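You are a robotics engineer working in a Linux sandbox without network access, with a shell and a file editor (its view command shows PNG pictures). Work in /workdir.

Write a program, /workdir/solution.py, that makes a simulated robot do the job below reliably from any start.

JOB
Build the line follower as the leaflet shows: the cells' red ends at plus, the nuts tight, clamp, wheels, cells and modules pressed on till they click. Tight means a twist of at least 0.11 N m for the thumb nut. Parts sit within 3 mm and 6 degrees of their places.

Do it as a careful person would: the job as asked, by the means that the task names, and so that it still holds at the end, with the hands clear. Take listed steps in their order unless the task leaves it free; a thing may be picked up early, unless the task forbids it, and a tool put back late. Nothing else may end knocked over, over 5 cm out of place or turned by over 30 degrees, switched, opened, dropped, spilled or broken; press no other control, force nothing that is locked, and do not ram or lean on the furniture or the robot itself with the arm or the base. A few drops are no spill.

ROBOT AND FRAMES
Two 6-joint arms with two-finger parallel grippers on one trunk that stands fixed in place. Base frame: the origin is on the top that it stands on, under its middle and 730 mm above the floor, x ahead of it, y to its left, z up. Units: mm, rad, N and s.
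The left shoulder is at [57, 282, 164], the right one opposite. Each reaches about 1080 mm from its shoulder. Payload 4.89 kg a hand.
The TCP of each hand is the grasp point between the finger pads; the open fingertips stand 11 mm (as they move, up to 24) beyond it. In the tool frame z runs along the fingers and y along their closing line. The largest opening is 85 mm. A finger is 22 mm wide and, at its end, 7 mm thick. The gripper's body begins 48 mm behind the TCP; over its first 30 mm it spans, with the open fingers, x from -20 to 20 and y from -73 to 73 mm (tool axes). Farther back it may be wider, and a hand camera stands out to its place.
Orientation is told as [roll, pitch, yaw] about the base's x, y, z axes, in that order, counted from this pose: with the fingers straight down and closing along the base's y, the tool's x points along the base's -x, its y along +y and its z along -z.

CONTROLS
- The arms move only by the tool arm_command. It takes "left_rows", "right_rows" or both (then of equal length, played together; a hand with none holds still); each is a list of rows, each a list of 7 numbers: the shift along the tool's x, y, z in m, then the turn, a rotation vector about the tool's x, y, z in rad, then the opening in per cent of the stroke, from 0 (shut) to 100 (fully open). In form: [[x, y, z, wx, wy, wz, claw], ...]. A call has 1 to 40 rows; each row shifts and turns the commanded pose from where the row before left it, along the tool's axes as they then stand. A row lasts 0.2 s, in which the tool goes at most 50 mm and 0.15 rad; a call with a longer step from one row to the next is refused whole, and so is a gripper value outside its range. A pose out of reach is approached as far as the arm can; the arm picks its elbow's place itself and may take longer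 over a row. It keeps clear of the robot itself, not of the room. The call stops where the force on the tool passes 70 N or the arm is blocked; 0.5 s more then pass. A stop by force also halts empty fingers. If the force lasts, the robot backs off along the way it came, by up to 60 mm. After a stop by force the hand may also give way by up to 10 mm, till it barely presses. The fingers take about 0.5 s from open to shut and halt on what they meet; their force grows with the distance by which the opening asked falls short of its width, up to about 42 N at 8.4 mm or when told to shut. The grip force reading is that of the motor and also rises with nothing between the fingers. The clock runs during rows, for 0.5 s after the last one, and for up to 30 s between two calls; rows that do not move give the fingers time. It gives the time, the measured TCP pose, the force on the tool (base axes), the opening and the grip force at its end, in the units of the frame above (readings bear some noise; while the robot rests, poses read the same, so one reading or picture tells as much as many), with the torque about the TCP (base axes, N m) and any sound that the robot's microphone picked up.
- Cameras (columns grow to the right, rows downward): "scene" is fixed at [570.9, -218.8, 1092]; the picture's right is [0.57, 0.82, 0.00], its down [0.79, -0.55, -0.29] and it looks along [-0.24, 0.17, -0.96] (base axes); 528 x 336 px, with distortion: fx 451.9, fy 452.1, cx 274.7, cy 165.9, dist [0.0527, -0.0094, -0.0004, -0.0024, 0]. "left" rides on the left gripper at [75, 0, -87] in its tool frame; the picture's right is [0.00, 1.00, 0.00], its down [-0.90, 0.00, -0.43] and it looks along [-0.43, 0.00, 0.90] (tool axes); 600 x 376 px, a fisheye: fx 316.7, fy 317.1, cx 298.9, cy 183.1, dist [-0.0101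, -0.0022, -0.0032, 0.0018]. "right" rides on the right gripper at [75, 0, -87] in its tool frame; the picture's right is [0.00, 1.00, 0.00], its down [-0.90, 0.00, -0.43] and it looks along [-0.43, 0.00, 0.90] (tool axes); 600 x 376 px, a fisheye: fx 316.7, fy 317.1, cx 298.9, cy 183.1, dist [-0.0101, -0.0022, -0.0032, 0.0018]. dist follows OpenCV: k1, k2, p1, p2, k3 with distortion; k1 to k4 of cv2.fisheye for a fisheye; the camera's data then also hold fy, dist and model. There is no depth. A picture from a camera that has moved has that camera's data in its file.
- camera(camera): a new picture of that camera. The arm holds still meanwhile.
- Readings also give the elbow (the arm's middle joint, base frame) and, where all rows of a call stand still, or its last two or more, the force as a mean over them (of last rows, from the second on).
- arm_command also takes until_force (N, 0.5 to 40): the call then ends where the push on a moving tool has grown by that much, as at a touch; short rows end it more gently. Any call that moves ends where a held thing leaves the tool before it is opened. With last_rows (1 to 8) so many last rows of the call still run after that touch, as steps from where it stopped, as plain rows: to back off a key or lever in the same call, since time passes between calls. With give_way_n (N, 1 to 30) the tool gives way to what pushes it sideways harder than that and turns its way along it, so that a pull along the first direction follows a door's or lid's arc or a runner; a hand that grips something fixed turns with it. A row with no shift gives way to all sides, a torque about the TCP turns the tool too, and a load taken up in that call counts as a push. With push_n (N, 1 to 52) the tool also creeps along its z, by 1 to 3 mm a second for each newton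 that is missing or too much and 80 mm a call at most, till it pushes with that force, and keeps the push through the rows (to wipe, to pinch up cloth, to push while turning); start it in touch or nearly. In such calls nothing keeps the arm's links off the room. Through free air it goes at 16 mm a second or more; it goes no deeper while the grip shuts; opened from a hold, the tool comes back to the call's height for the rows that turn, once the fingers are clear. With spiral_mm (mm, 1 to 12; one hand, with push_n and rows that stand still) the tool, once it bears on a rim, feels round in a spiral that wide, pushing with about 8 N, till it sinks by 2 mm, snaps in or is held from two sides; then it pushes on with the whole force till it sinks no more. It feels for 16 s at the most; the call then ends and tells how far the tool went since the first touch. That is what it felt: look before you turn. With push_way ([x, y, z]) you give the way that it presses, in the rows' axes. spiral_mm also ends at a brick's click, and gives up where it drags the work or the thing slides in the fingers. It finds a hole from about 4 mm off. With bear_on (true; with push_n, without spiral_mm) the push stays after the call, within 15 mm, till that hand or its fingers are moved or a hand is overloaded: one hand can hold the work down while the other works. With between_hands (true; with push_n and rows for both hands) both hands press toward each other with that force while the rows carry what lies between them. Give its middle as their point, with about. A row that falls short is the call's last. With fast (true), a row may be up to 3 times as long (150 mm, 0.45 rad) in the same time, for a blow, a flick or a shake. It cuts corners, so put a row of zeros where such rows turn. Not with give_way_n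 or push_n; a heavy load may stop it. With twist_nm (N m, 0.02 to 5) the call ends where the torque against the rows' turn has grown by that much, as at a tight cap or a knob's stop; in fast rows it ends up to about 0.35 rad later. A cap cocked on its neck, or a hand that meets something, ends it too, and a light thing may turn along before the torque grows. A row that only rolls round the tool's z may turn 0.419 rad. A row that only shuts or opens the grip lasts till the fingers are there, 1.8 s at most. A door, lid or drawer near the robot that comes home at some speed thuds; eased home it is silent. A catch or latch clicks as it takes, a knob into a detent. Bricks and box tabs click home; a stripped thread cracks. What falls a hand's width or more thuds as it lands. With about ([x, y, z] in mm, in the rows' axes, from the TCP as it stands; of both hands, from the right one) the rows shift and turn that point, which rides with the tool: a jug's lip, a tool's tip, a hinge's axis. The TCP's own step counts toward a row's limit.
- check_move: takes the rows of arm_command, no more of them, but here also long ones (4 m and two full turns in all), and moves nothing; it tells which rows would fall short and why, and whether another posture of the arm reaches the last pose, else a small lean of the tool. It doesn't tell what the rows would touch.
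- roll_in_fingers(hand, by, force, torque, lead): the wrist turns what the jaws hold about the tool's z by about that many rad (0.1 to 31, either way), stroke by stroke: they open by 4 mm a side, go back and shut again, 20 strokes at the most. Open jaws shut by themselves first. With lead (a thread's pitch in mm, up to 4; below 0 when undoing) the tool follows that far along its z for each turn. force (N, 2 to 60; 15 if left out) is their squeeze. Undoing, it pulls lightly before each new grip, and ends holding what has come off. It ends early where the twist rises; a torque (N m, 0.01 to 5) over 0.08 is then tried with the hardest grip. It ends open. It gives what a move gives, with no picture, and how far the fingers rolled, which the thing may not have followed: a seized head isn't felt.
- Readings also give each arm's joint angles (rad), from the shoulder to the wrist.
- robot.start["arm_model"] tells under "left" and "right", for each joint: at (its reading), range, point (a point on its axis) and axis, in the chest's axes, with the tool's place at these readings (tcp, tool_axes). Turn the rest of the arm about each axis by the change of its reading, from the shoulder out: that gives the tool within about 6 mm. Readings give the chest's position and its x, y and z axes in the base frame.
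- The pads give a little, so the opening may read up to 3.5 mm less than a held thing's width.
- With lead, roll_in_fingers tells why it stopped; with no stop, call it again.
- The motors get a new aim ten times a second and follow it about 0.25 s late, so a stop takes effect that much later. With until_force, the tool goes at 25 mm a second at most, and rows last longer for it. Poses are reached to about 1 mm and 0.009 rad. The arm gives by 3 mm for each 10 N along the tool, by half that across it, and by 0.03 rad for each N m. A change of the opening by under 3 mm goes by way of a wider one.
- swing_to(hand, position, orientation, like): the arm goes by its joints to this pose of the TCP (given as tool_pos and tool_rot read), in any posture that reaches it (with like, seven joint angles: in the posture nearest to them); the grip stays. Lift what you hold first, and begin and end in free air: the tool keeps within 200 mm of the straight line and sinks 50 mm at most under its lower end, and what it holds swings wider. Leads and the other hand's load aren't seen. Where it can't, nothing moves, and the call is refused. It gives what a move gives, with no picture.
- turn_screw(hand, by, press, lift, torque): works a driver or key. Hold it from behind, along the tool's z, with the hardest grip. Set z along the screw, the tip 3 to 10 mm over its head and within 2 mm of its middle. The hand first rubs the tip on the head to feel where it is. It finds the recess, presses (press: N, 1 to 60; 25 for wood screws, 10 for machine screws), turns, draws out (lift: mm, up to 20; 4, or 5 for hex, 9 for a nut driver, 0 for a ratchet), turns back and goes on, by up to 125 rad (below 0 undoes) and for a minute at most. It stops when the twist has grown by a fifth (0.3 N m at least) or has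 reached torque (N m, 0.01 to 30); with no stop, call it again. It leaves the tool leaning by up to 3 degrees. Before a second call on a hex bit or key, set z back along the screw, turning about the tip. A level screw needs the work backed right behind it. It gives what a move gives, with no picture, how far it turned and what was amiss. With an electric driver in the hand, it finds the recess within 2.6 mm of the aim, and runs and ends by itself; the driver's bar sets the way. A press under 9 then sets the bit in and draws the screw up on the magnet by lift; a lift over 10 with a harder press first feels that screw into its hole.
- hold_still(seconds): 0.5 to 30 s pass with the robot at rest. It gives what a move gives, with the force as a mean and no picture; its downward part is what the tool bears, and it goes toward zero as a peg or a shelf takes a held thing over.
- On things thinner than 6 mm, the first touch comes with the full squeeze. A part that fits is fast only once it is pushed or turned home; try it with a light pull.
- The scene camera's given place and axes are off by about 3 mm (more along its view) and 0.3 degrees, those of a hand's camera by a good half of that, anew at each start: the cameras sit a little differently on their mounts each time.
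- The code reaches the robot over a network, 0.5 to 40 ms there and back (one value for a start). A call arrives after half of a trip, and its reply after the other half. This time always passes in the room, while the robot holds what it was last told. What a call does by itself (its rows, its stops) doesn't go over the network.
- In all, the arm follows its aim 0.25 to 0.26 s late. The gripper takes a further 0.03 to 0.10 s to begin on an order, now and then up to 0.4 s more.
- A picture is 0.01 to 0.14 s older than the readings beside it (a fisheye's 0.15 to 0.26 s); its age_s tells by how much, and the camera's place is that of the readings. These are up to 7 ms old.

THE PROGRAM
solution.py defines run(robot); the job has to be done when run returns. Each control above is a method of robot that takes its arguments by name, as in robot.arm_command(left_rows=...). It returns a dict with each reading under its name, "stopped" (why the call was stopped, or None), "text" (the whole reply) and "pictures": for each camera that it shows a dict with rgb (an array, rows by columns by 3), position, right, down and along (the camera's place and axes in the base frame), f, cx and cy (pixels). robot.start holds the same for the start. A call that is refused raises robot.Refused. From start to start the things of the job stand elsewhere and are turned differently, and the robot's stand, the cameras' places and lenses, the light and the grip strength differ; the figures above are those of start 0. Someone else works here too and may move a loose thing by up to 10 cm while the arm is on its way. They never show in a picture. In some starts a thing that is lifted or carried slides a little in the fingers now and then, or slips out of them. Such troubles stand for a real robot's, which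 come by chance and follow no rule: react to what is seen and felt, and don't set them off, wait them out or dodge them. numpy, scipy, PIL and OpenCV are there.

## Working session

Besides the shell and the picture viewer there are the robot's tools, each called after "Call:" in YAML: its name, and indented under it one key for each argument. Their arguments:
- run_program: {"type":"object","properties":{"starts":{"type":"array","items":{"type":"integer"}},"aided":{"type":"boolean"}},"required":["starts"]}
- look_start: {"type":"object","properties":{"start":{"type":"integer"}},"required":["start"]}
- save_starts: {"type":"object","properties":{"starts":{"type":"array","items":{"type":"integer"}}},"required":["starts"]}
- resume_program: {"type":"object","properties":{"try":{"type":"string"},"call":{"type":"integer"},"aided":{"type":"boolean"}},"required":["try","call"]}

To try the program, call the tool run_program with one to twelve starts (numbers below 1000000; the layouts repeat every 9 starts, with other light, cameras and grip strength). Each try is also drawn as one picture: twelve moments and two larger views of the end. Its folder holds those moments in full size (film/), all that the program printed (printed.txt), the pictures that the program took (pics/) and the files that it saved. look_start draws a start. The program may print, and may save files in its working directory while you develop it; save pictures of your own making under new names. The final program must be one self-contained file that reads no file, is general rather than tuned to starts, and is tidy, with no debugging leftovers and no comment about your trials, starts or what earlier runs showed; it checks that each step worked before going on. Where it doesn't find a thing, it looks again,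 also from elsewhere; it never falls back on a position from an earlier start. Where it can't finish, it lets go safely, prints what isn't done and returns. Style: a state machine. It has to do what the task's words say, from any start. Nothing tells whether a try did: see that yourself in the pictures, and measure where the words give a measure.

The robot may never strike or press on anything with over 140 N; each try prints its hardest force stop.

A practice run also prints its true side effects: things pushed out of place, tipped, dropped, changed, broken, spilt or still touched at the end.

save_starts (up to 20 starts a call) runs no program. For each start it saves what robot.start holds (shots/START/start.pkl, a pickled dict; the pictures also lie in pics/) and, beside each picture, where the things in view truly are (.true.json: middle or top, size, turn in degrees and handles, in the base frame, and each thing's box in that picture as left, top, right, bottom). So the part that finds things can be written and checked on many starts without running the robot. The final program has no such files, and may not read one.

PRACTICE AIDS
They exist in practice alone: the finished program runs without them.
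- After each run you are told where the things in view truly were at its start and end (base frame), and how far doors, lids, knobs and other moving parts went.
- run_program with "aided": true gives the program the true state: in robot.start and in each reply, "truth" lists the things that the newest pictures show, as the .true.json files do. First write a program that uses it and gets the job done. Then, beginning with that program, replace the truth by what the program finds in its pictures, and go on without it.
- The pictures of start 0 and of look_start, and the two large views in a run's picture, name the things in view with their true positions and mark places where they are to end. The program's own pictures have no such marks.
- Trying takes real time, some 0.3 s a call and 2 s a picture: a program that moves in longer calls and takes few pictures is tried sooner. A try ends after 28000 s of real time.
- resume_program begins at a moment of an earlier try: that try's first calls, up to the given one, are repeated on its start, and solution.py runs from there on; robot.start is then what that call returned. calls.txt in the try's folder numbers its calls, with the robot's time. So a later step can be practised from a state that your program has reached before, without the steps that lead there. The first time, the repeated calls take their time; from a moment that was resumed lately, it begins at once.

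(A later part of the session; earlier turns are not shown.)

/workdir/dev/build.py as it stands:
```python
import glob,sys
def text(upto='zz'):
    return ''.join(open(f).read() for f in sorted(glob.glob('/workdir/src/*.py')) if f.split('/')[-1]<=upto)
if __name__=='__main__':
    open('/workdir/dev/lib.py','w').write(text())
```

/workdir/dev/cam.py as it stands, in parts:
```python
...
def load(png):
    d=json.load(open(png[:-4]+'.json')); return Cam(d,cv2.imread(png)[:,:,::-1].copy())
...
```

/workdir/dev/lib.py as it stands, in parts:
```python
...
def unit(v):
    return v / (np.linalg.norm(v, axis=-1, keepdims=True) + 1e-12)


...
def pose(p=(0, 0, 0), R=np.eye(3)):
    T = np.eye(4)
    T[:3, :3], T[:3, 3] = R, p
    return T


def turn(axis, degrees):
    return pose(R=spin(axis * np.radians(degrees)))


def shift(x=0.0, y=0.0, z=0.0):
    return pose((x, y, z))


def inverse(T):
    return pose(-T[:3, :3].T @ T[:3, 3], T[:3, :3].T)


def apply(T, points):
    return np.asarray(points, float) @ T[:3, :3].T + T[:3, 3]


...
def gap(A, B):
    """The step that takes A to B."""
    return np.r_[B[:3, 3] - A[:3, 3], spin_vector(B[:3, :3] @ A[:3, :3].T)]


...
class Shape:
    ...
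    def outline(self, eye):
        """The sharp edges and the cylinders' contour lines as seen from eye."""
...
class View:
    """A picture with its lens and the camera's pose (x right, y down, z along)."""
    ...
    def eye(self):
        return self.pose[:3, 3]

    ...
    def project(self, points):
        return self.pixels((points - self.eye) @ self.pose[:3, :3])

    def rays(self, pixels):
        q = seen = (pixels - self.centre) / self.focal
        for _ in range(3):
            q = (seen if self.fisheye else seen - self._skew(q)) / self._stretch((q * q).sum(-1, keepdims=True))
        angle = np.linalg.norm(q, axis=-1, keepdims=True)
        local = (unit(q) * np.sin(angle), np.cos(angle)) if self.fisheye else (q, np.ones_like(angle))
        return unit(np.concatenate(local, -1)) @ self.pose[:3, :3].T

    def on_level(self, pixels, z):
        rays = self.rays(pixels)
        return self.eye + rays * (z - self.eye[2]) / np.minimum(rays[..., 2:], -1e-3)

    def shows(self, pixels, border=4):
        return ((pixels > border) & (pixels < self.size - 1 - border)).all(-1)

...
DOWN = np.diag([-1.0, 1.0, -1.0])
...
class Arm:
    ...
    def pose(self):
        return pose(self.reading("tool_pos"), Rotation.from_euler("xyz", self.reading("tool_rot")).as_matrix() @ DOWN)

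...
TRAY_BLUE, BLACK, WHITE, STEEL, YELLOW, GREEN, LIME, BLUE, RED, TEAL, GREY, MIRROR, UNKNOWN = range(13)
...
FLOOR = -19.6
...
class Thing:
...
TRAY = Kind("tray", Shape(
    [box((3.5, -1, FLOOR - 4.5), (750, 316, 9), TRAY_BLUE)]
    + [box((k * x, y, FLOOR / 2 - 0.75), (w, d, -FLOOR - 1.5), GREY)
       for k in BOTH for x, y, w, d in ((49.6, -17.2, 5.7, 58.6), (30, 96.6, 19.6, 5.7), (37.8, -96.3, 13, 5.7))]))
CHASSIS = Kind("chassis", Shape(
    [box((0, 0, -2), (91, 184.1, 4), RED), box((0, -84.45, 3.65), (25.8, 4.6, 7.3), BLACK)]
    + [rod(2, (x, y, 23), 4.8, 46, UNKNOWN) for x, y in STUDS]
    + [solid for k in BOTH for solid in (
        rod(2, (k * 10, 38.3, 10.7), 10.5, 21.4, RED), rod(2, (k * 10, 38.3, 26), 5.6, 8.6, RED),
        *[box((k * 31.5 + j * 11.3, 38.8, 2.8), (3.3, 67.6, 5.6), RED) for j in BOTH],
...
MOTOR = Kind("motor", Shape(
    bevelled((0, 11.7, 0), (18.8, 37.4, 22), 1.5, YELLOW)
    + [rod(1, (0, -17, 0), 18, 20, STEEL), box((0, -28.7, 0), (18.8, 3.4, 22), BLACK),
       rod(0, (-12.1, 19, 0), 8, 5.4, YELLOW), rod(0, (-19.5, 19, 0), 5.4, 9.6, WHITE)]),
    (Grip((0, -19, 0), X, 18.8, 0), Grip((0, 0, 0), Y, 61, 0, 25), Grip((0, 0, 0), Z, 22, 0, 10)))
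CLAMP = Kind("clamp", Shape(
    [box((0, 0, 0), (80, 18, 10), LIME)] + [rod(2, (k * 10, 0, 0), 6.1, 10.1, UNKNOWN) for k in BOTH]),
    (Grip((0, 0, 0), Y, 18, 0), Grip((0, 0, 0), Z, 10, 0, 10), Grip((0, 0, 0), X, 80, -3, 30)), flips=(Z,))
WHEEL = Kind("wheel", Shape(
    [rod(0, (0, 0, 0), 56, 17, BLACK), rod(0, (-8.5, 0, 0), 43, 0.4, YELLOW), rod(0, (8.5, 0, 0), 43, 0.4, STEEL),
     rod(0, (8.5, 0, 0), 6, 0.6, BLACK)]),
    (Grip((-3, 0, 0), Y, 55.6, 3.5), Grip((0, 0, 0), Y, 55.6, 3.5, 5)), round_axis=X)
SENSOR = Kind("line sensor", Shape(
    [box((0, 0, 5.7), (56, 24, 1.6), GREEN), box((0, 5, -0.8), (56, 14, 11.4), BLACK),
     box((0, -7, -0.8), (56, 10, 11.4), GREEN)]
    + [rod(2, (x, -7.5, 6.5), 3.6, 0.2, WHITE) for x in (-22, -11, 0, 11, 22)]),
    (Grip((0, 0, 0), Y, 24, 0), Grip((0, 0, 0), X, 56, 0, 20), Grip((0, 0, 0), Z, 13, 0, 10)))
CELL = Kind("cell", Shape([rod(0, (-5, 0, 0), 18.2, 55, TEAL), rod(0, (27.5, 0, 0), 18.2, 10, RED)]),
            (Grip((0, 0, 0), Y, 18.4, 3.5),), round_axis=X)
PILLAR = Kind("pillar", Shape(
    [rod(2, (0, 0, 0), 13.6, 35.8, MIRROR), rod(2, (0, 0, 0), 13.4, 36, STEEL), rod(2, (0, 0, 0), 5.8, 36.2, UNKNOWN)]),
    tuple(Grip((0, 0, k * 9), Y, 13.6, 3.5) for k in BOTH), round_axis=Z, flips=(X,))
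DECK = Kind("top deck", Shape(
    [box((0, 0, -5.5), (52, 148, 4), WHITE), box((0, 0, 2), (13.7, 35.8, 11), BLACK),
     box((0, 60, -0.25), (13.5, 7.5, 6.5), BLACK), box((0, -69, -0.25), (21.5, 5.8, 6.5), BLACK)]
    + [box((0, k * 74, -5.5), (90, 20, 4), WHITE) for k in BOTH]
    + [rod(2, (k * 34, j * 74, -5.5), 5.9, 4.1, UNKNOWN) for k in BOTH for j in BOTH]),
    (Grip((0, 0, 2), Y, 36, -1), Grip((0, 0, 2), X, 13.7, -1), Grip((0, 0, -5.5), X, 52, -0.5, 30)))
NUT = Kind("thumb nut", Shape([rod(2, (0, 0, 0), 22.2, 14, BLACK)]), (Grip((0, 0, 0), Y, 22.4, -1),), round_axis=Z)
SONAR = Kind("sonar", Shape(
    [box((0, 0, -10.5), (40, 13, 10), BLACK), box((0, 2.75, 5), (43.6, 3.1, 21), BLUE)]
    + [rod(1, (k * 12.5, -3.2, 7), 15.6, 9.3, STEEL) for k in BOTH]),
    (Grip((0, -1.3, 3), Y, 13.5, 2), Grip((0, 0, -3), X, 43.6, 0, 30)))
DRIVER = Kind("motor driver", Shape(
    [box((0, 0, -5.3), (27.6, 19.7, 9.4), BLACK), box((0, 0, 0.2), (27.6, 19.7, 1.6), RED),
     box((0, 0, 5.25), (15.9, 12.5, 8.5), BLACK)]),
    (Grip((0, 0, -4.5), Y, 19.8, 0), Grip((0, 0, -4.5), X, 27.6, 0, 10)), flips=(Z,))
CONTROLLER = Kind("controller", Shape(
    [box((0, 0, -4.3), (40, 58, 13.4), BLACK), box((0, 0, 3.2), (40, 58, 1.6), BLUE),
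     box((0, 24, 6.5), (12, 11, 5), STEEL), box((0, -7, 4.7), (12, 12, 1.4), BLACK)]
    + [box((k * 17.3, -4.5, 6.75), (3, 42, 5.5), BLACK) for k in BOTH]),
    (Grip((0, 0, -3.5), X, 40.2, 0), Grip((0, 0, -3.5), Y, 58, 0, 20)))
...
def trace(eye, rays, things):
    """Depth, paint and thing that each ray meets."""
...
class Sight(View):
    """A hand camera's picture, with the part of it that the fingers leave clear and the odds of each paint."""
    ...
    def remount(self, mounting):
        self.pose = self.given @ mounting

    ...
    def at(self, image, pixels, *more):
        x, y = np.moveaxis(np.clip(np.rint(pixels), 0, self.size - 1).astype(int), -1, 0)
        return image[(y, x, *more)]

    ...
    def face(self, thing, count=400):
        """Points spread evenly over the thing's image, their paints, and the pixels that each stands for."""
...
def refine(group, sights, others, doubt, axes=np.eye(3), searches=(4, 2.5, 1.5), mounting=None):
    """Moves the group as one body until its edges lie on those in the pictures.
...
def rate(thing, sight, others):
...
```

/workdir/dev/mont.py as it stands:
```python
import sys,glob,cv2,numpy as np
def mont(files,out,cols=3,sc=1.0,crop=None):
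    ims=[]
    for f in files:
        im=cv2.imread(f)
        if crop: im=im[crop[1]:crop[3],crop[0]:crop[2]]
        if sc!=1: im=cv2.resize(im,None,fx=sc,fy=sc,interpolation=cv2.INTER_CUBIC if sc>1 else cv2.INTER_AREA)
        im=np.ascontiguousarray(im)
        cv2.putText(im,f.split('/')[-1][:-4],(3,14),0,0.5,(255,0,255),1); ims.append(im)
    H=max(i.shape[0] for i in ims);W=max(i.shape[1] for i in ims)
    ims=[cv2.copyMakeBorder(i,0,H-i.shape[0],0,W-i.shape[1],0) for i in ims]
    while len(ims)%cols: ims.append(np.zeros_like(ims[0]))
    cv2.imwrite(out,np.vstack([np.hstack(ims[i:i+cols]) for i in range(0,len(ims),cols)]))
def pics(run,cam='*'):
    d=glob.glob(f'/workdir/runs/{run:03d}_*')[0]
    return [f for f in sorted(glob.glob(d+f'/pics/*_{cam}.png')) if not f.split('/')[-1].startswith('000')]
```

```bash
cd /workdir; export OMP_NUM_THREADS=1; cat > src/f_search.py <<'E'


# ------------------------------------------------------------------------------------------------
# Finding parts that lie about
# ------------------------------------------------------------------------------------------------

RESTING = (8, 8, 0.15, 0.2, 0.2, 20)
FALLEN = (8, 8, 0.7, 3, 3, 20)


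def lowest(kind, T):
    return apply(T, kind.shape.skin)[:, 2].min()


def likenesses(kind, spins=16):
    """The turns of a part that leave it looking the same."""
    turns = [np.eye(4)] + [turn(axis, 180) for axis in kind.flips]
    if kind.round_axis is None:
        return turns
    return [T @ turn(kind.round_axis, 360 * k / spins) for T in turns for k in range(spins)]


@functools.lru_cache(maxsize=None)
def rests(kind):
    """The ways a part can lie on a level surface at height 0, upright first."""
    found = []
    for T in (np.eye(4), turn(Y, 180), turn(X, 90), turn(X, -90), turn(Y, 90), turn(Y, -90)):
        if not any(np.allclose((T @ S)[2], known[2] * [1, 1, 1, 0]) for S in likenesses(kind, 4) for known in found):
            found.append(shift(z=-lowest(kind, T)) @ T)
    return found


def headings(kind, rest, step):
    """The turns about the vertical that tell apart."""
    if kind.round_axis is not None and abs(rest[2, :3] @ kind.round_axis) > 0.9:
        return [0]
    twin = any(np.allclose(turn(Z, 180) @ rest, rest @ S) for S in likenesses(kind, 4))
    return np.arange(0, 180 if twin else 360, step)


def doubt_at_rest(thing):
    """Upright parts stand flat; others, and wheels in their chocks, may lean."""
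    flat = abs(thing.pose[2, 2]) > 0.97 or thing.kind is CELL
    return RESTING if flat and thing.kind is not WHEEL else FALLEN


class Search:
    """Looks in one picture for what the known things do not explain."""

    def __init__(self, sight, known, ground):
        self.sight, self.known, self.ground = sight, known, ground
        grid = sight.grid(2)
        _, paint, owner = (a.reshape(grid.shape[:2]) for a in trace(sight.eye, sight.rays(grid).reshape(-1, 3), known))
        odds, kernel = sight.odds[::2, ::2], np.ones((3, 3), np.uint8)
        possible = np.stack([cv2.dilate((paint == k).astype(np.uint8), kernel) for k in range(UNKNOWN + 1)], -1)
        self.open = (paint != UNKNOWN) & sight.clear[::2, ::2] & (possible[..., UNKNOWN] == 0)
        self.foreign = self.open & (odds.max(2) - (odds * possible - 9.0 * (1 - possible)).max(2) > 2.5)
        behind = cv2.resize((odds * possible - 9.0 * (1 - possible)).max(2).astype(np.float32), tuple(map(int, sight.size)))
        self.gain = np.clip(sight.odds - behind[..., None], -3, 3) * sight.clear[..., None]
        self.on_tray = owner == 0

    def spots(self):
        """The pixels of each patch of foreign colour on the tray."""
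        joined = cv2.morphologyEx((self.foreign & self.on_tray).astype(np.uint8), cv2.MORPH_CLOSE, np.ones((3, 3)))
        count, labels = cv2.connectedComponents(joined)
        spots = [np.argwhere(labels == k)[:, ::-1] * 2.0 for k in range(1, count)]
        return [spot for spot in spots if self.area(spot) > 50]

    def area(self, spot):
        place = self.sight.on_level(spot.mean(0), self.ground)
        return len(spot) * 4 * (np.linalg.norm(place - self.sight.eye) / self.sight.focal[0]) ** 2

    def plausible(self, kind, spot):
        odds = self.sight.at(self.sight.odds, spot)
        paints = np.setdiff1d(kind.shape.paint, UNKNOWN)
        matching = np.mean(odds[:, paints].max(1) > np.minimum(odds.max(1) - 1.5, 1.5))
        size = np.sort(kind.shape.high - kind.shape.low)
        return matching > 0.45 and self.area(spot) > (0.1 if kind is PILLAR else 0.3) * size[0] * size[1]

    def match(self, kind, rest, spot, level):
        """The best headings and places near the spot for a part that lies this way: (gain, pose) each."""
        sight, found = self.sight, []
        height = level + rest[2, 3]
        centre = sight.on_level(spot.mean(0), height)
        scale = sight.focal[0] / np.linalg.norm(centre - sight.eye)
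        span = np.ptp(spot, axis=0) / 4 + 0.5 * kind.shape.reach * scale
        step = max(1.0, span.max() / 10)
        slides = np.stack(np.meshgrid(*[np.arange(-s, s + 1, step) for s in span]), -1).reshape(-1, 1, 2)
        for heading in headings(kind, rest, 10 if kind.shape.reach > 45 else 15):
            T = pose(centre) @ turn(Z, heading) @ pose(R=rest[:3, :3])
            points, paint, area = sight.face(Thing(kind, T), 250)
            pixels = sight.project(points) + slides
            gain = (sight.at(self.gain, pixels, paint) * sight.shows(pixels, 0)).sum(1) * area
            place = sight.on_level(sight.project(centre) + slides[gain.argmax(), 0], height)
            found.append((gain.max(), pose(place, T[:3, :3])))
        return sorted(found, key=lambda pair: -pair[0])[:3]

    def identify(self, spot, kinds):
        """The part that explains the spot best, with its rating, or None."""
        best, kinds = None, [kind for kind in kinds if self.plausible(kind, spot)]
        for ways in (slice(0, 2), slice(2, 6)):
            guesses = [(gain, Thing(kind, T)) for kind in kinds for rest in rests(kind)[ways]
                       for gain, T in self.match(kind, rest, spot, self.ground)]
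            guesses.sort(key=lambda pair: -pair[0])
            for gain, thing in guesses[:4]:
                if gain > max(0, 0.6 * guesses[0][0]):
                    refine([thing], [self.sight], self.known, doubt_at_rest(thing), searches=(4, 3, 1.5))
                    rating = rate(thing, self.sight, self.known)
                    merit = rating.gain * (0.5 + rating.edges)
                    if rating.good and (best is None or merit > best[0]):
                        best = merit, thing, rating
            if best and best[2].edges > 0.8 and best[2].gain > 7 * len(spot):
                break
        return best and best[1:]
E
python dev/build.py; cat > dev/off.py <<'E'
from lib import *
import json,glob,pickle,time
from mont import pics
np.set_printoptions(precision=2,suppress=True,linewidth=170)
M=turn(Z,45); Mi=inverse(M)
KINDS=[MOTOR,CLAMP,WHEEL,SENSOR,CELL,PILLAR,DECK,NUT,SONAR,DRIVER,CONTROLLER]
def camtool(s=0):
    st=pickle.load(open(f'/workdir/shots/{s}/start.pkl','rb'))
    T=pose(st['right_tool_pos'],Rotation.from_euler('xyz',st['right_tool_rot']).as_matrix()@DOWN)
    return inverse(T)@View(st['pictures']['right']).given
CT=camtool()
def sight(f,things,mount=np.eye(4),width=85):
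    d=json.load(open(f[:-4]+'.json')); d['rgb']=cv2.imread(f)[:,:,::-1].copy()
    return Sight(d,View(d).given@inverse(CT),width,mount,things)
def show(T):
    m=Mi@T; return '%7.2f %7.2f %6.2f | %6.1f %6.1f %6.1f'%(*m[:3,3],*Rotation.from_matrix(m[:3,:3]).as_euler('xyz',degrees=True))
def draw(s,things,sc=2,others=[],mask=True):
    im=((s.rgb[:,:,::-1]/255.)**.7*255).astype(np.uint8)
    im=cv2.resize(im,None,fx=sc,fy=sc,interpolation=cv2.INTER_CUBIC)
    if mask:
        cs,_=cv2.findContours(cv2.resize((~s.clear).astype(np.uint8),None,fx=sc,fy=sc),cv2.RETR_LIST,cv2.CHAIN_APPROX_NONE); cv2.drawContours(im,cs,-1,(0,255,255),1)
    for t in things:
        sh=t.kind.shape; so,pl,tg=sh.outline(apply(inverse(t.pose),s.eye)); P=apply(t.pose,sh.points(so,pl))
        ok=trace(s.eye,unit(P-s.eye),list(things)+others)[0]>np.linalg.norm(P-s.eye,axis=1)-0.3
        for q in (s.project(P[ok])+.5)*sc-.5: cv2.circle(im,(int(round(q[0]*16)),int(round(q[1]*16))),10,(255,0,255),-1,cv2.LINE_AA,4)
    return im
def grid(ims,cols,out='/workdir/v/a.png'):
    ims=list(ims)
    while len(ims)%cols: ims.append(ims[0]*0)
    cv2.imwrite(out,np.vstack([np.hstack(ims[i:i+cols]) for i in range(0,len(ims),cols)]))
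def crop(im,s,p,size,sc=2):
    m=(s.project(p)+.5)*sc; return cv2.getRectSubPix(im,size,(float(m[0]),float(m[1])))
E
cat > dev/t3.py <<'E'
from off import *
print(CT)
ch=Thing(CHASSIS,M@shift(221,-251,29)); tray=Thing(TRAY,ch.pose)
t=time.time(); S=[sight(f,[tray,ch]) for f in pics(6)]; print('load',time.time()-t)
for sel in (S,S[::2],S[1::2]):
    ch.pose=M@shift(221,-251,29)
    for s in sel: s.remount(np.eye(4))
    t=time.time(); m=refine([ch],sel,[tray],(10,10,10,2,2,10),searches=(6,4,2.5,1.5),mounting=np.eye(4)); print(time.time()-t,show(ch.pose),gap(np.eye(4),m)*[1,1,1,1e3,1e3,1e3])
for s in S: s.remount(m)
tray.pose=ch.pose
for s in S[:6]:
    c=Thing(CHASSIS,ch.pose); refine([c],[s],[tray],RESTING); print(show(c.pose),rate(c,s,[tray]))
ch=Thing(CHASSIS,M@shift(319,-252.4,28.4)); tray=Thing(TRAY,ch.pose)
S=[sight(f,[tray,ch]) for f in pics(7)[:36]]
m=refine([ch],S,[tray],(10,10,.01,.1,.1,10),searches=(6,4,2.5,1.5),mounting=np.eye(4)); print(show(ch.pose),gap(np.eye(4),m)*[1,1,1,1e3,1e3,1e3])
np.save('m2.npy',m); tray.pose=ch.pose
ims=[]
for s in S[::3]:
    t=time.time(); se=Search(s,[tray,ch],ch.place[2]+FLOOR); out=[]
    for sp in se.spots():
        r=se.identify(sp,KINDS)
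        if r: out.append(r[0]); print('   %-13s'%r[0].kind.name,show(r[0].pose),'seen %.2f paint %.2f edges %.2f gain/px %.1f'%(r[1].seen,r[1].paint,r[1].edges,r[1].gain/len(sp)/4))
        else: print('   none',sp.mean(0),'%.0f'%se.area(sp))
    print('view %.1f s'%(time.time()-t)); ims.append(draw(s,out,1))
grid(ims,3)
E
cd dev; python t3.py
```

```text
[[ -0.    -0.9   -0.43  76.2 ]
 [  1.    -0.    -0.     0.2 ]
 [  0.    -0.43   0.9  -87.9 ]
 [  0.     0.     0.     1.  ]]
load 3.2434635162353516
5.670574188232422  219.08 -252.36  28.45 |    0.1    0.1   -0.1 [ 0.65 -0.43  0.86 -4.23 -0.5  -3.21]
2.6984825134277344  219.12 -252.46  28.67 |   -0.0    0.0   -0.1 [ 0.82  0.06  0.47 -2.39 -1.26 -3.35]
3.218656063079834  219.03 -252.28  28.38 |    0.1    0.1    0.1 [-0.16 -0.83  1.18 -6.2   3.84 -4.61]
 219.29 -252.09  28.25 |    0.6    0.0    0.1 Rating(seen=np.float64(0.9816053511705686), paint=np.float64(0.9131175468483816), edges=np.float64(0.8685612788632326), gain=np.float64(108695.91553133886))
 219.27 -252.39  28.36 |    0.2    0.1    0.1 Rating(seen=np.float64(0.9592833876221498), paint=np.float64(0.9100169779286927), edges=np.float64(0.8953900709219859), gain=np.float64(120005.23920352623))
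 218.69 -252.75  28.40 |   -0.1    0.0    0.1 Rating(seen=np.float64(0.9810996563573883), paint=np.float64(0.9036777583187391), edges=np.float64(0.9080779944289693), gain=np.float64(114846.69014182054))
 218.96 -252.34  28.40 |    0.3    0.1    0.0 Rating(seen=np.float64(0.9491740787801779), paint=np.float64(0.9531459170013387), edges=np.float64(0.8433333333333334), gain=np.float64(106125.35963904111))
 219.56 -252.44  28.17 |    0.2    0.1    0.0 Rating(seen=np.float64(0.9905838041431262), paint=np.float64(0.8307984790874525), edges=np.float64(0.8051948051948052), gain=np.float64(79641.73072619853))
 219.03 -252.24  28.20 |    0.0    0.1    0.1 Rating(seen=np.float64(0.996031746031746), paint=np.float64(0.852589641434263), edges=np.float64(0.8721109399075501), gain=np.float64(84908.7722338797))
 319.37 -253.92  28.40 |    0.1    0.1   -0.0 [-0.71  0.18 -1.21 -1.44 -2.    0.84]
   none [494.37 154.09] 203
   top deck         9.12 -205.73  16.23 |   -0.0   -0.0   -0.0 seen 0.99 paint 0.96 edges 0.93 gain/px 2.8
   pillar         -28.41 -394.43  15.58 |   90.2    0.0  110.2 seen 0.19 paint 1.00 edges 0.64 gain/px 1.0
   wheel          116.69 -159.62  36.76 |   -0.2    1.2  -10.9 seen 0.98 paint 0.62 edges 0.53 gain/px 2.7
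   none [230.16 306.63] 1300
   none [206. 350.] 59
   none [230. 350.] 55
view 23.1 s
   line sensor     37.82 -308.22  36.80 |  -94.7  -86.6  179.6 seen 0.08 paint 0.78 edges 0.62 gain/px 1.3
   top deck         9.18 -219.98  16.30 |  180.0   -0.0  179.1 seen 0.05 paint 0.90 edges 0.76 gain/px 2.7
   none [300.99  59.26] 235
   motor          129.57 -264.35  19.76 |   -0.1   -0.0   -1.0 seen 1.00 paint 0.80 edges 0.73 gain/px 2.0
   none [573.54 136.66] 1184
   pillar         130.14 -370.60  26.90 |    0.0   -0.0  -35.0 seen 1.00 paint 1.00 edges 0.58 gain/px 1.6
   line sensor    204.48 -370.92  15.29 |    0.0    0.0    0.1 seen 1.00 paint 0.86 edges 0.84 gain/px 2.5
   motor driver   292.84 -196.80  18.80 |   -0.0   -0.0   87.7 seen 0.25 paint 0.96 edges 0.58 gain/px 1.5
   none [367.92 268.78] 298
   none [262.83 283.76] 172
   none [329.24 272.18] 126
   none [319.09 308.55] 61
   none [408. 322.] 56
   none [298.24 339.72] 431
   none [325. 349.] 103
view 40.6 s
   none [99.95 16.86] 525
   none [352.61   6.92] 202
   none [392.15 111.68] 302
   wheel          117.01 -159.67  36.17 |   -3.4    1.5    0.1 seen 1.00 paint 0.75 edges 0.90 gain/px 2.4
   motor          129.94 -264.94  19.79 |    0.0   -0.0    0.6 seen 1.00 paint 0.79 edges 0.74 gain/px 2.2
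   line sensor    204.45 -371.40  15.28 |    0.0    0.0   -0.9 seen 1.00 paint 0.70 edges 0.80 gain/px 2.0
   none [125.71 260.71] 77
   none [263.8  271.23] 534
   none [301.2 300.2] 56
   none [238.36 325.73] 183
   none [273. 324.] 62
   none [196.13 344.4 ] 193
   motor          539.64 -269.20  18.24 |  112.3   89.9  123.7 seen 0.30 paint 0.88 edges 0.59 gain/px 3.7
view 38.7 s
   none [341.79  34.24] 461
   none [303.15 149.07] 446
   motor driver   514.20 -332.59  18.78 |    0.0   -0.0    0.2 seen 1.00 paint 0.81 edges 0.96 gain/px 2.2
   motor          510.02 -263.92  19.77 | -180.0    0.0 -179.6 seen 1.00 paint 0.82 edges 0.79 gain/px 2.2
   wheel          522.36 -158.06  36.71 |   -0.4    2.7 -179.7 seen 0.45 paint 0.94 edges 0.79 gain/px 2.4
   thumb nut      558.63 -385.74  19.81 |   88.2    0.1  -13.2 seen 1.00 paint 0.86 edges 0.51 gain/px 2.2
   clamp          630.35 -131.15  13.84 |   -0.0    0.0    0.4 seen 1.00 paint 0.79 edges 0.91 gain/px 2.4
   cell           629.35 -189.04  17.88 |   -0.0    0.0    3.2 seen 0.95 paint 0.83 edges 0.68 gain/px 1.8
   cell           648.51 -191.36  17.89 |    0.0   -0.0   -6.4 seen 0.69 paint 0.78 edges 0.53 gain/px 1.8
   sonar          605.34 -319.08  30.65 |  148.6  -88.4  -54.0 seen 0.63 paint 0.81 edges 0.57 gain/px 1.7
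   thumb nut      617.48 -385.57  15.80 |    0.0    0.0  -40.1 seen 1.00 paint 0.76 edges 0.59 gain/px 2.0
   none [302.03 294.11] 271
view 63.5 s
   line sensor    603.87 -134.09  36.68 |   -8.3   86.9  -98.9 seen 1.00 paint 0.74 edges 0.64 gain/px 9.2
   clamp          629.33 -132.53  13.84 |   -0.0   -0.0   -0.1 seen 1.00 paint 0.91 edges 0.97 gain/px 2.8
   cell           627.65 -188.38  17.88 |    0.0    0.0   -0.3 seen 1.00 paint 0.83 edges 0.76 gain/px 2.2
   cell           630.10 -243.44  17.88 |   -0.0    0.0 -180.0 seen 1.00 paint 0.76 edges 0.63 gain/px 1.9
   controller     629.38 -313.24  19.77 |    0.1    0.0   89.8 seen 1.00 paint 0.65 edges 0.55 gain/px 1.3
   none [ 12.93 192.7 ] 231
   none [184. 220.] 58
view 15.9 s
   motor           89.18 -247.21  39.17 |   89.9   -0.5   93.2 seen 0.18 paint 0.78 edges 0.71 gain/px 1.9
   top deck         9.17 -205.36  16.36 |    0.0   -0.1   -0.0 seen 0.52 paint 0.96 edges 0.88 gain/px 2.8
   none [118.26 158.26] 2960
   none [ 42. 198.] 71
view 13.5 s
   none [45.97 85.63] 254
   motor          128.96 -264.13  19.80 |   -0.0    0.0   -0.3 seen 1.00 paint 0.84 edges 0.87 gain/px 2.3
   none [470.6  164.42] 5007
   none [ 87.88 163.35] 78
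   none [ 14.07 212.  ] 157
   none [102.59 217.28] 341
   none [ 32.53 242.53] 95
   none [310.91 266.01] 865
   none [388.03 271.56] 244
view 42.7 s
   thumb nut      509.37 -385.37  15.80 |    0.0   -0.0  -50.0 seen 1.00 paint 0.84 edges 0.62 gain/px 2.3
   none [187.84  55.18] 454
   none [574.3   45.93] 219
   none [100.21  68.58] 425
   none [36.52 82.59] 476
   none [450.23  93.74] 1211
   none [520.65 157.09] 404
   motor driver   513.96 -332.25  18.80 |    0.0   -0.0    0.1 seen 1.00 paint 0.86 edges 0.84 gain/px 2.4
   none [580.48 140.05] 249
   controller     629.61 -312.14  19.78 |    0.1   -0.0   90.2 seen 1.00 paint 0.68 edges 0.58 gain/px 1.5
   motor          509.21 -263.31  19.79 | -180.0    0.0  179.9 seen 1.00 paint 0.86 edges 0.85 gain/px 2.4
   cell           628.04 -242.64  17.89 |   -0.0   -0.0  179.5 seen 0.50 paint 0.95 edges 0.68 gain/px 2.3
   none [542.78 267.83] 157
   none [591.79 267.5 ] 786
   none [467.14 260.86] 54
   none [283.71 302.5 ] 649
   clamp          630.16 -131.45  13.85 | -180.0   -0.0  178.1 seen 0.47 paint 0.81 edges 0.86 gain/px 2.7
view 86.6 s
   none [181.84 102.93] 237
   controller     628.74 -312.87  19.80 |    0.0    0.0   89.0 seen 0.65 paint 0.91 edges 0.65 gain/px 2.7
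   motor driver   513.88 -332.95  18.79 |   -0.0   -0.0    0.8 seen 0.66 paint 0.87 edges 0.92 gain/px 2.1
   motor          508.18 -264.72  19.78 | -180.0   -0.0 -179.2 seen 1.00 paint 0.79 edges 0.67 gain/px 2.0
   cell           630.26 -243.86  17.89 |    0.0   -0.0  179.8 seen 1.00 paint 0.96 edges 0.65 gain/px 2.1
   motor driver   354.64 -206.50  18.60 |   90.1    0.1   88.3 seen 0.14 paint 0.69 edges 0.57 gain/px 0.1
   cell           628.08 -187.59  17.88 |   -0.0    0.0    0.4 seen 1.00 paint 0.88 edges 0.82 gain/px 2.4
   none [455.59 239.39] 902
   clamp          629.12 -131.92  13.83 | -180.0   -0.0 -179.5 seen 1.00 paint 0.85 edges 0.97 gain/px 2.5
view 24.9 s
   top deck         9.19 -206.02  16.31 |    0.2    0.0   -0.0 seen 0.56 paint 0.96 edges 0.92 gain/px 2.8
   wheel          116.52 -159.43  36.66 |   -0.0    1.1    0.8 seen 0.36 paint 0.82 edges 0.91 gain/px 2.2
   motor          129.64 -264.83  19.78 |    0.0   -0.0    1.7 seen 1.00 paint 0.73 edges 0.68 gain/px 2.1
   none [583.75 222.81] 292
   line sensor    204.26 -371.23  15.29 |    0.0    0.0   -0.3 seen 0.96 paint 0.72 edges 0.83 gain/px 2.1
view 13.5 s
   none [111.42  95.9 ] 5714
   none [547.8   81.86] 967
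   motor          129.35 -264.96  19.79 |    0.0    0.0    0.4 seen 1.00 paint 0.71 edges 0.78 gain/px 2.6
   none [503.19 214.62] 149
   none [490.78 240.44] 58
   sonar          434.07 -369.57  24.29 |   -0.0    0.0    0.7 seen 0.52 paint 0.80 edges 0.72 gain/px 4.7
   line sensor    204.85 -369.12  15.30 |    0.0    0.0    3.3 seen 0.41 paint 0.77 edges 0.58 gain/px 2.0
   none [511.   273.43] 68
view 33.2 s
   controller     629.66 -312.67  19.76 |    0.1    0.0   89.7 seen 0.96 paint 0.83 edges 0.64 gain/px 1.9
   none [50.17 68.36] 509
   motor driver   514.40 -332.60  18.80 |   -0.0    0.0    0.3 seen 1.00 paint 0.78 edges 0.90 gain/px 2.1
   sonar          434.70 -369.81  24.31 |    0.1    0.0   -0.5 seen 1.00 paint 0.93 edges 0.82 gain/px 2.5
   thumb nut      509.49 -384.95  15.80 |   -0.0    0.0  -46.5 seen 1.00 paint 0.81 edges 0.64 gain/px 2.2
   thumb nut      561.28 -385.79  15.80 |    0.0   -0.0  -36.2 seen 1.00 paint 0.78 edges 0.52 gain/px 1.9
   none [472.14 154.62] 413
   none [533.01 157.75] 432
   none [ 56.49 179.01] 203
view 51.5 s
```

View /workdir/v/a.png

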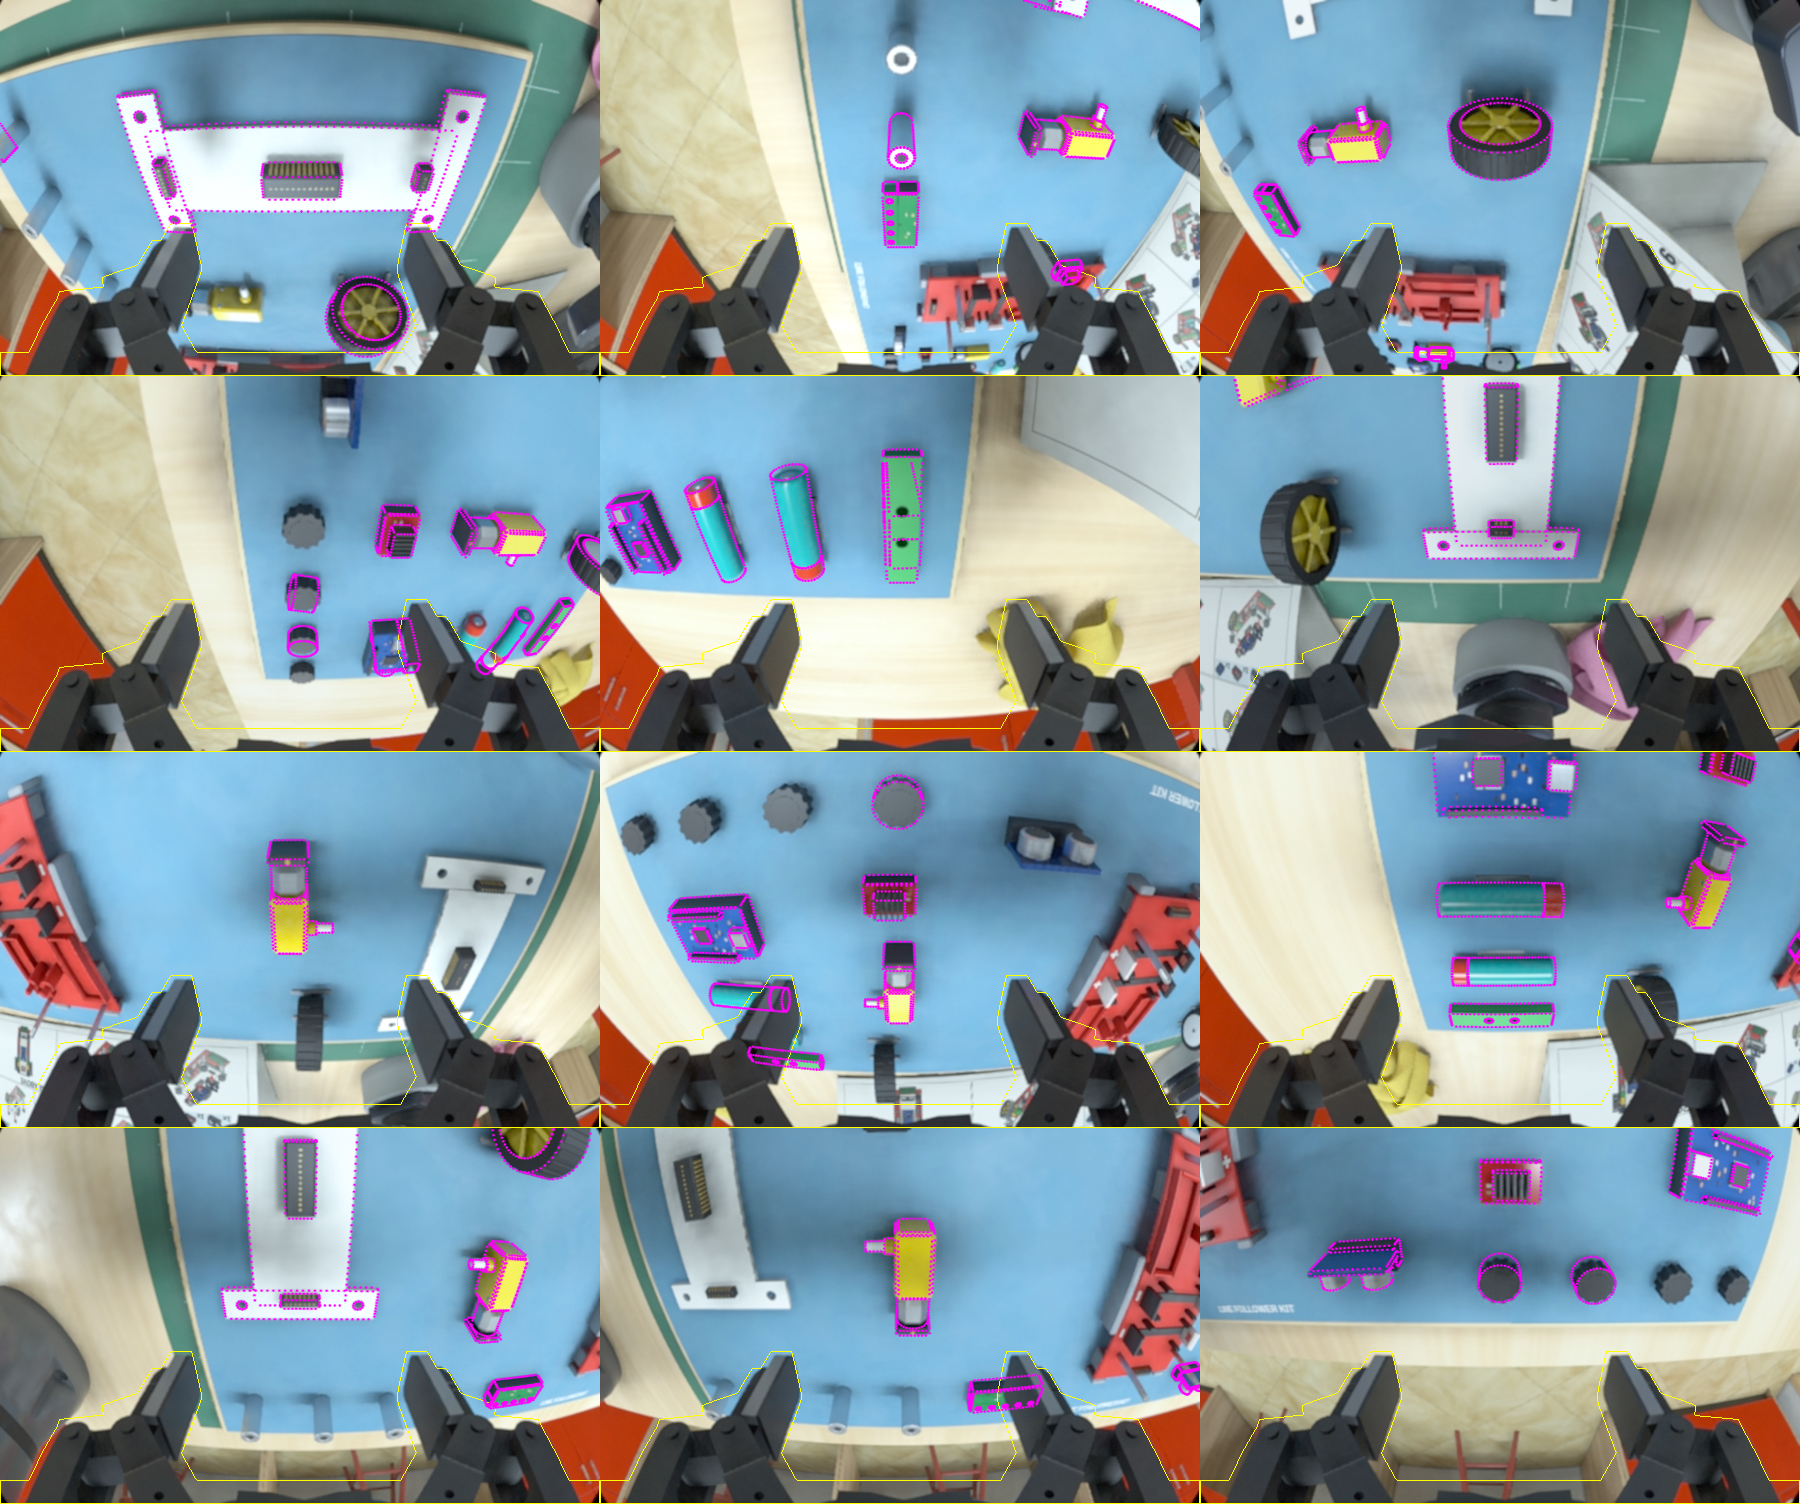

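```bash
cd /workdir; ls; ls src dev; wc -l src/*.py; ls runs 2>/dev/null | head -30
```

```text
dev
pics
runs
shots
solution.py
src
start0
v
dev:
__pycache__
ba.py
build.py
cam.py
chassis.json
d0.npy
d2.npy
fit0.py
fit_chassis.py
fit_parts.py
lib.py
m.py
m2.npy
mont.py
off.py
ortho.py
phys.py
t1.py
t2.py
t3.py
xlib.py

src:
a_geometry.py
b_camera.py
c_arm.py
d_kit.py
e_vision.py
f_search.py
  159 src/a_geometry.py
   60 src/b_camera.py
  142 src/c_arm.py
  183 src/d_kit.py
  187 src/e_vision.py
  114 src/f_search.py
  845 total
002_start4
003_start0
004_start0
005_start0
006_start0
007_start2
008_start0
009_start0
010_start0
011_start0
012_start0
013_start0
014_start0
015_start0
```

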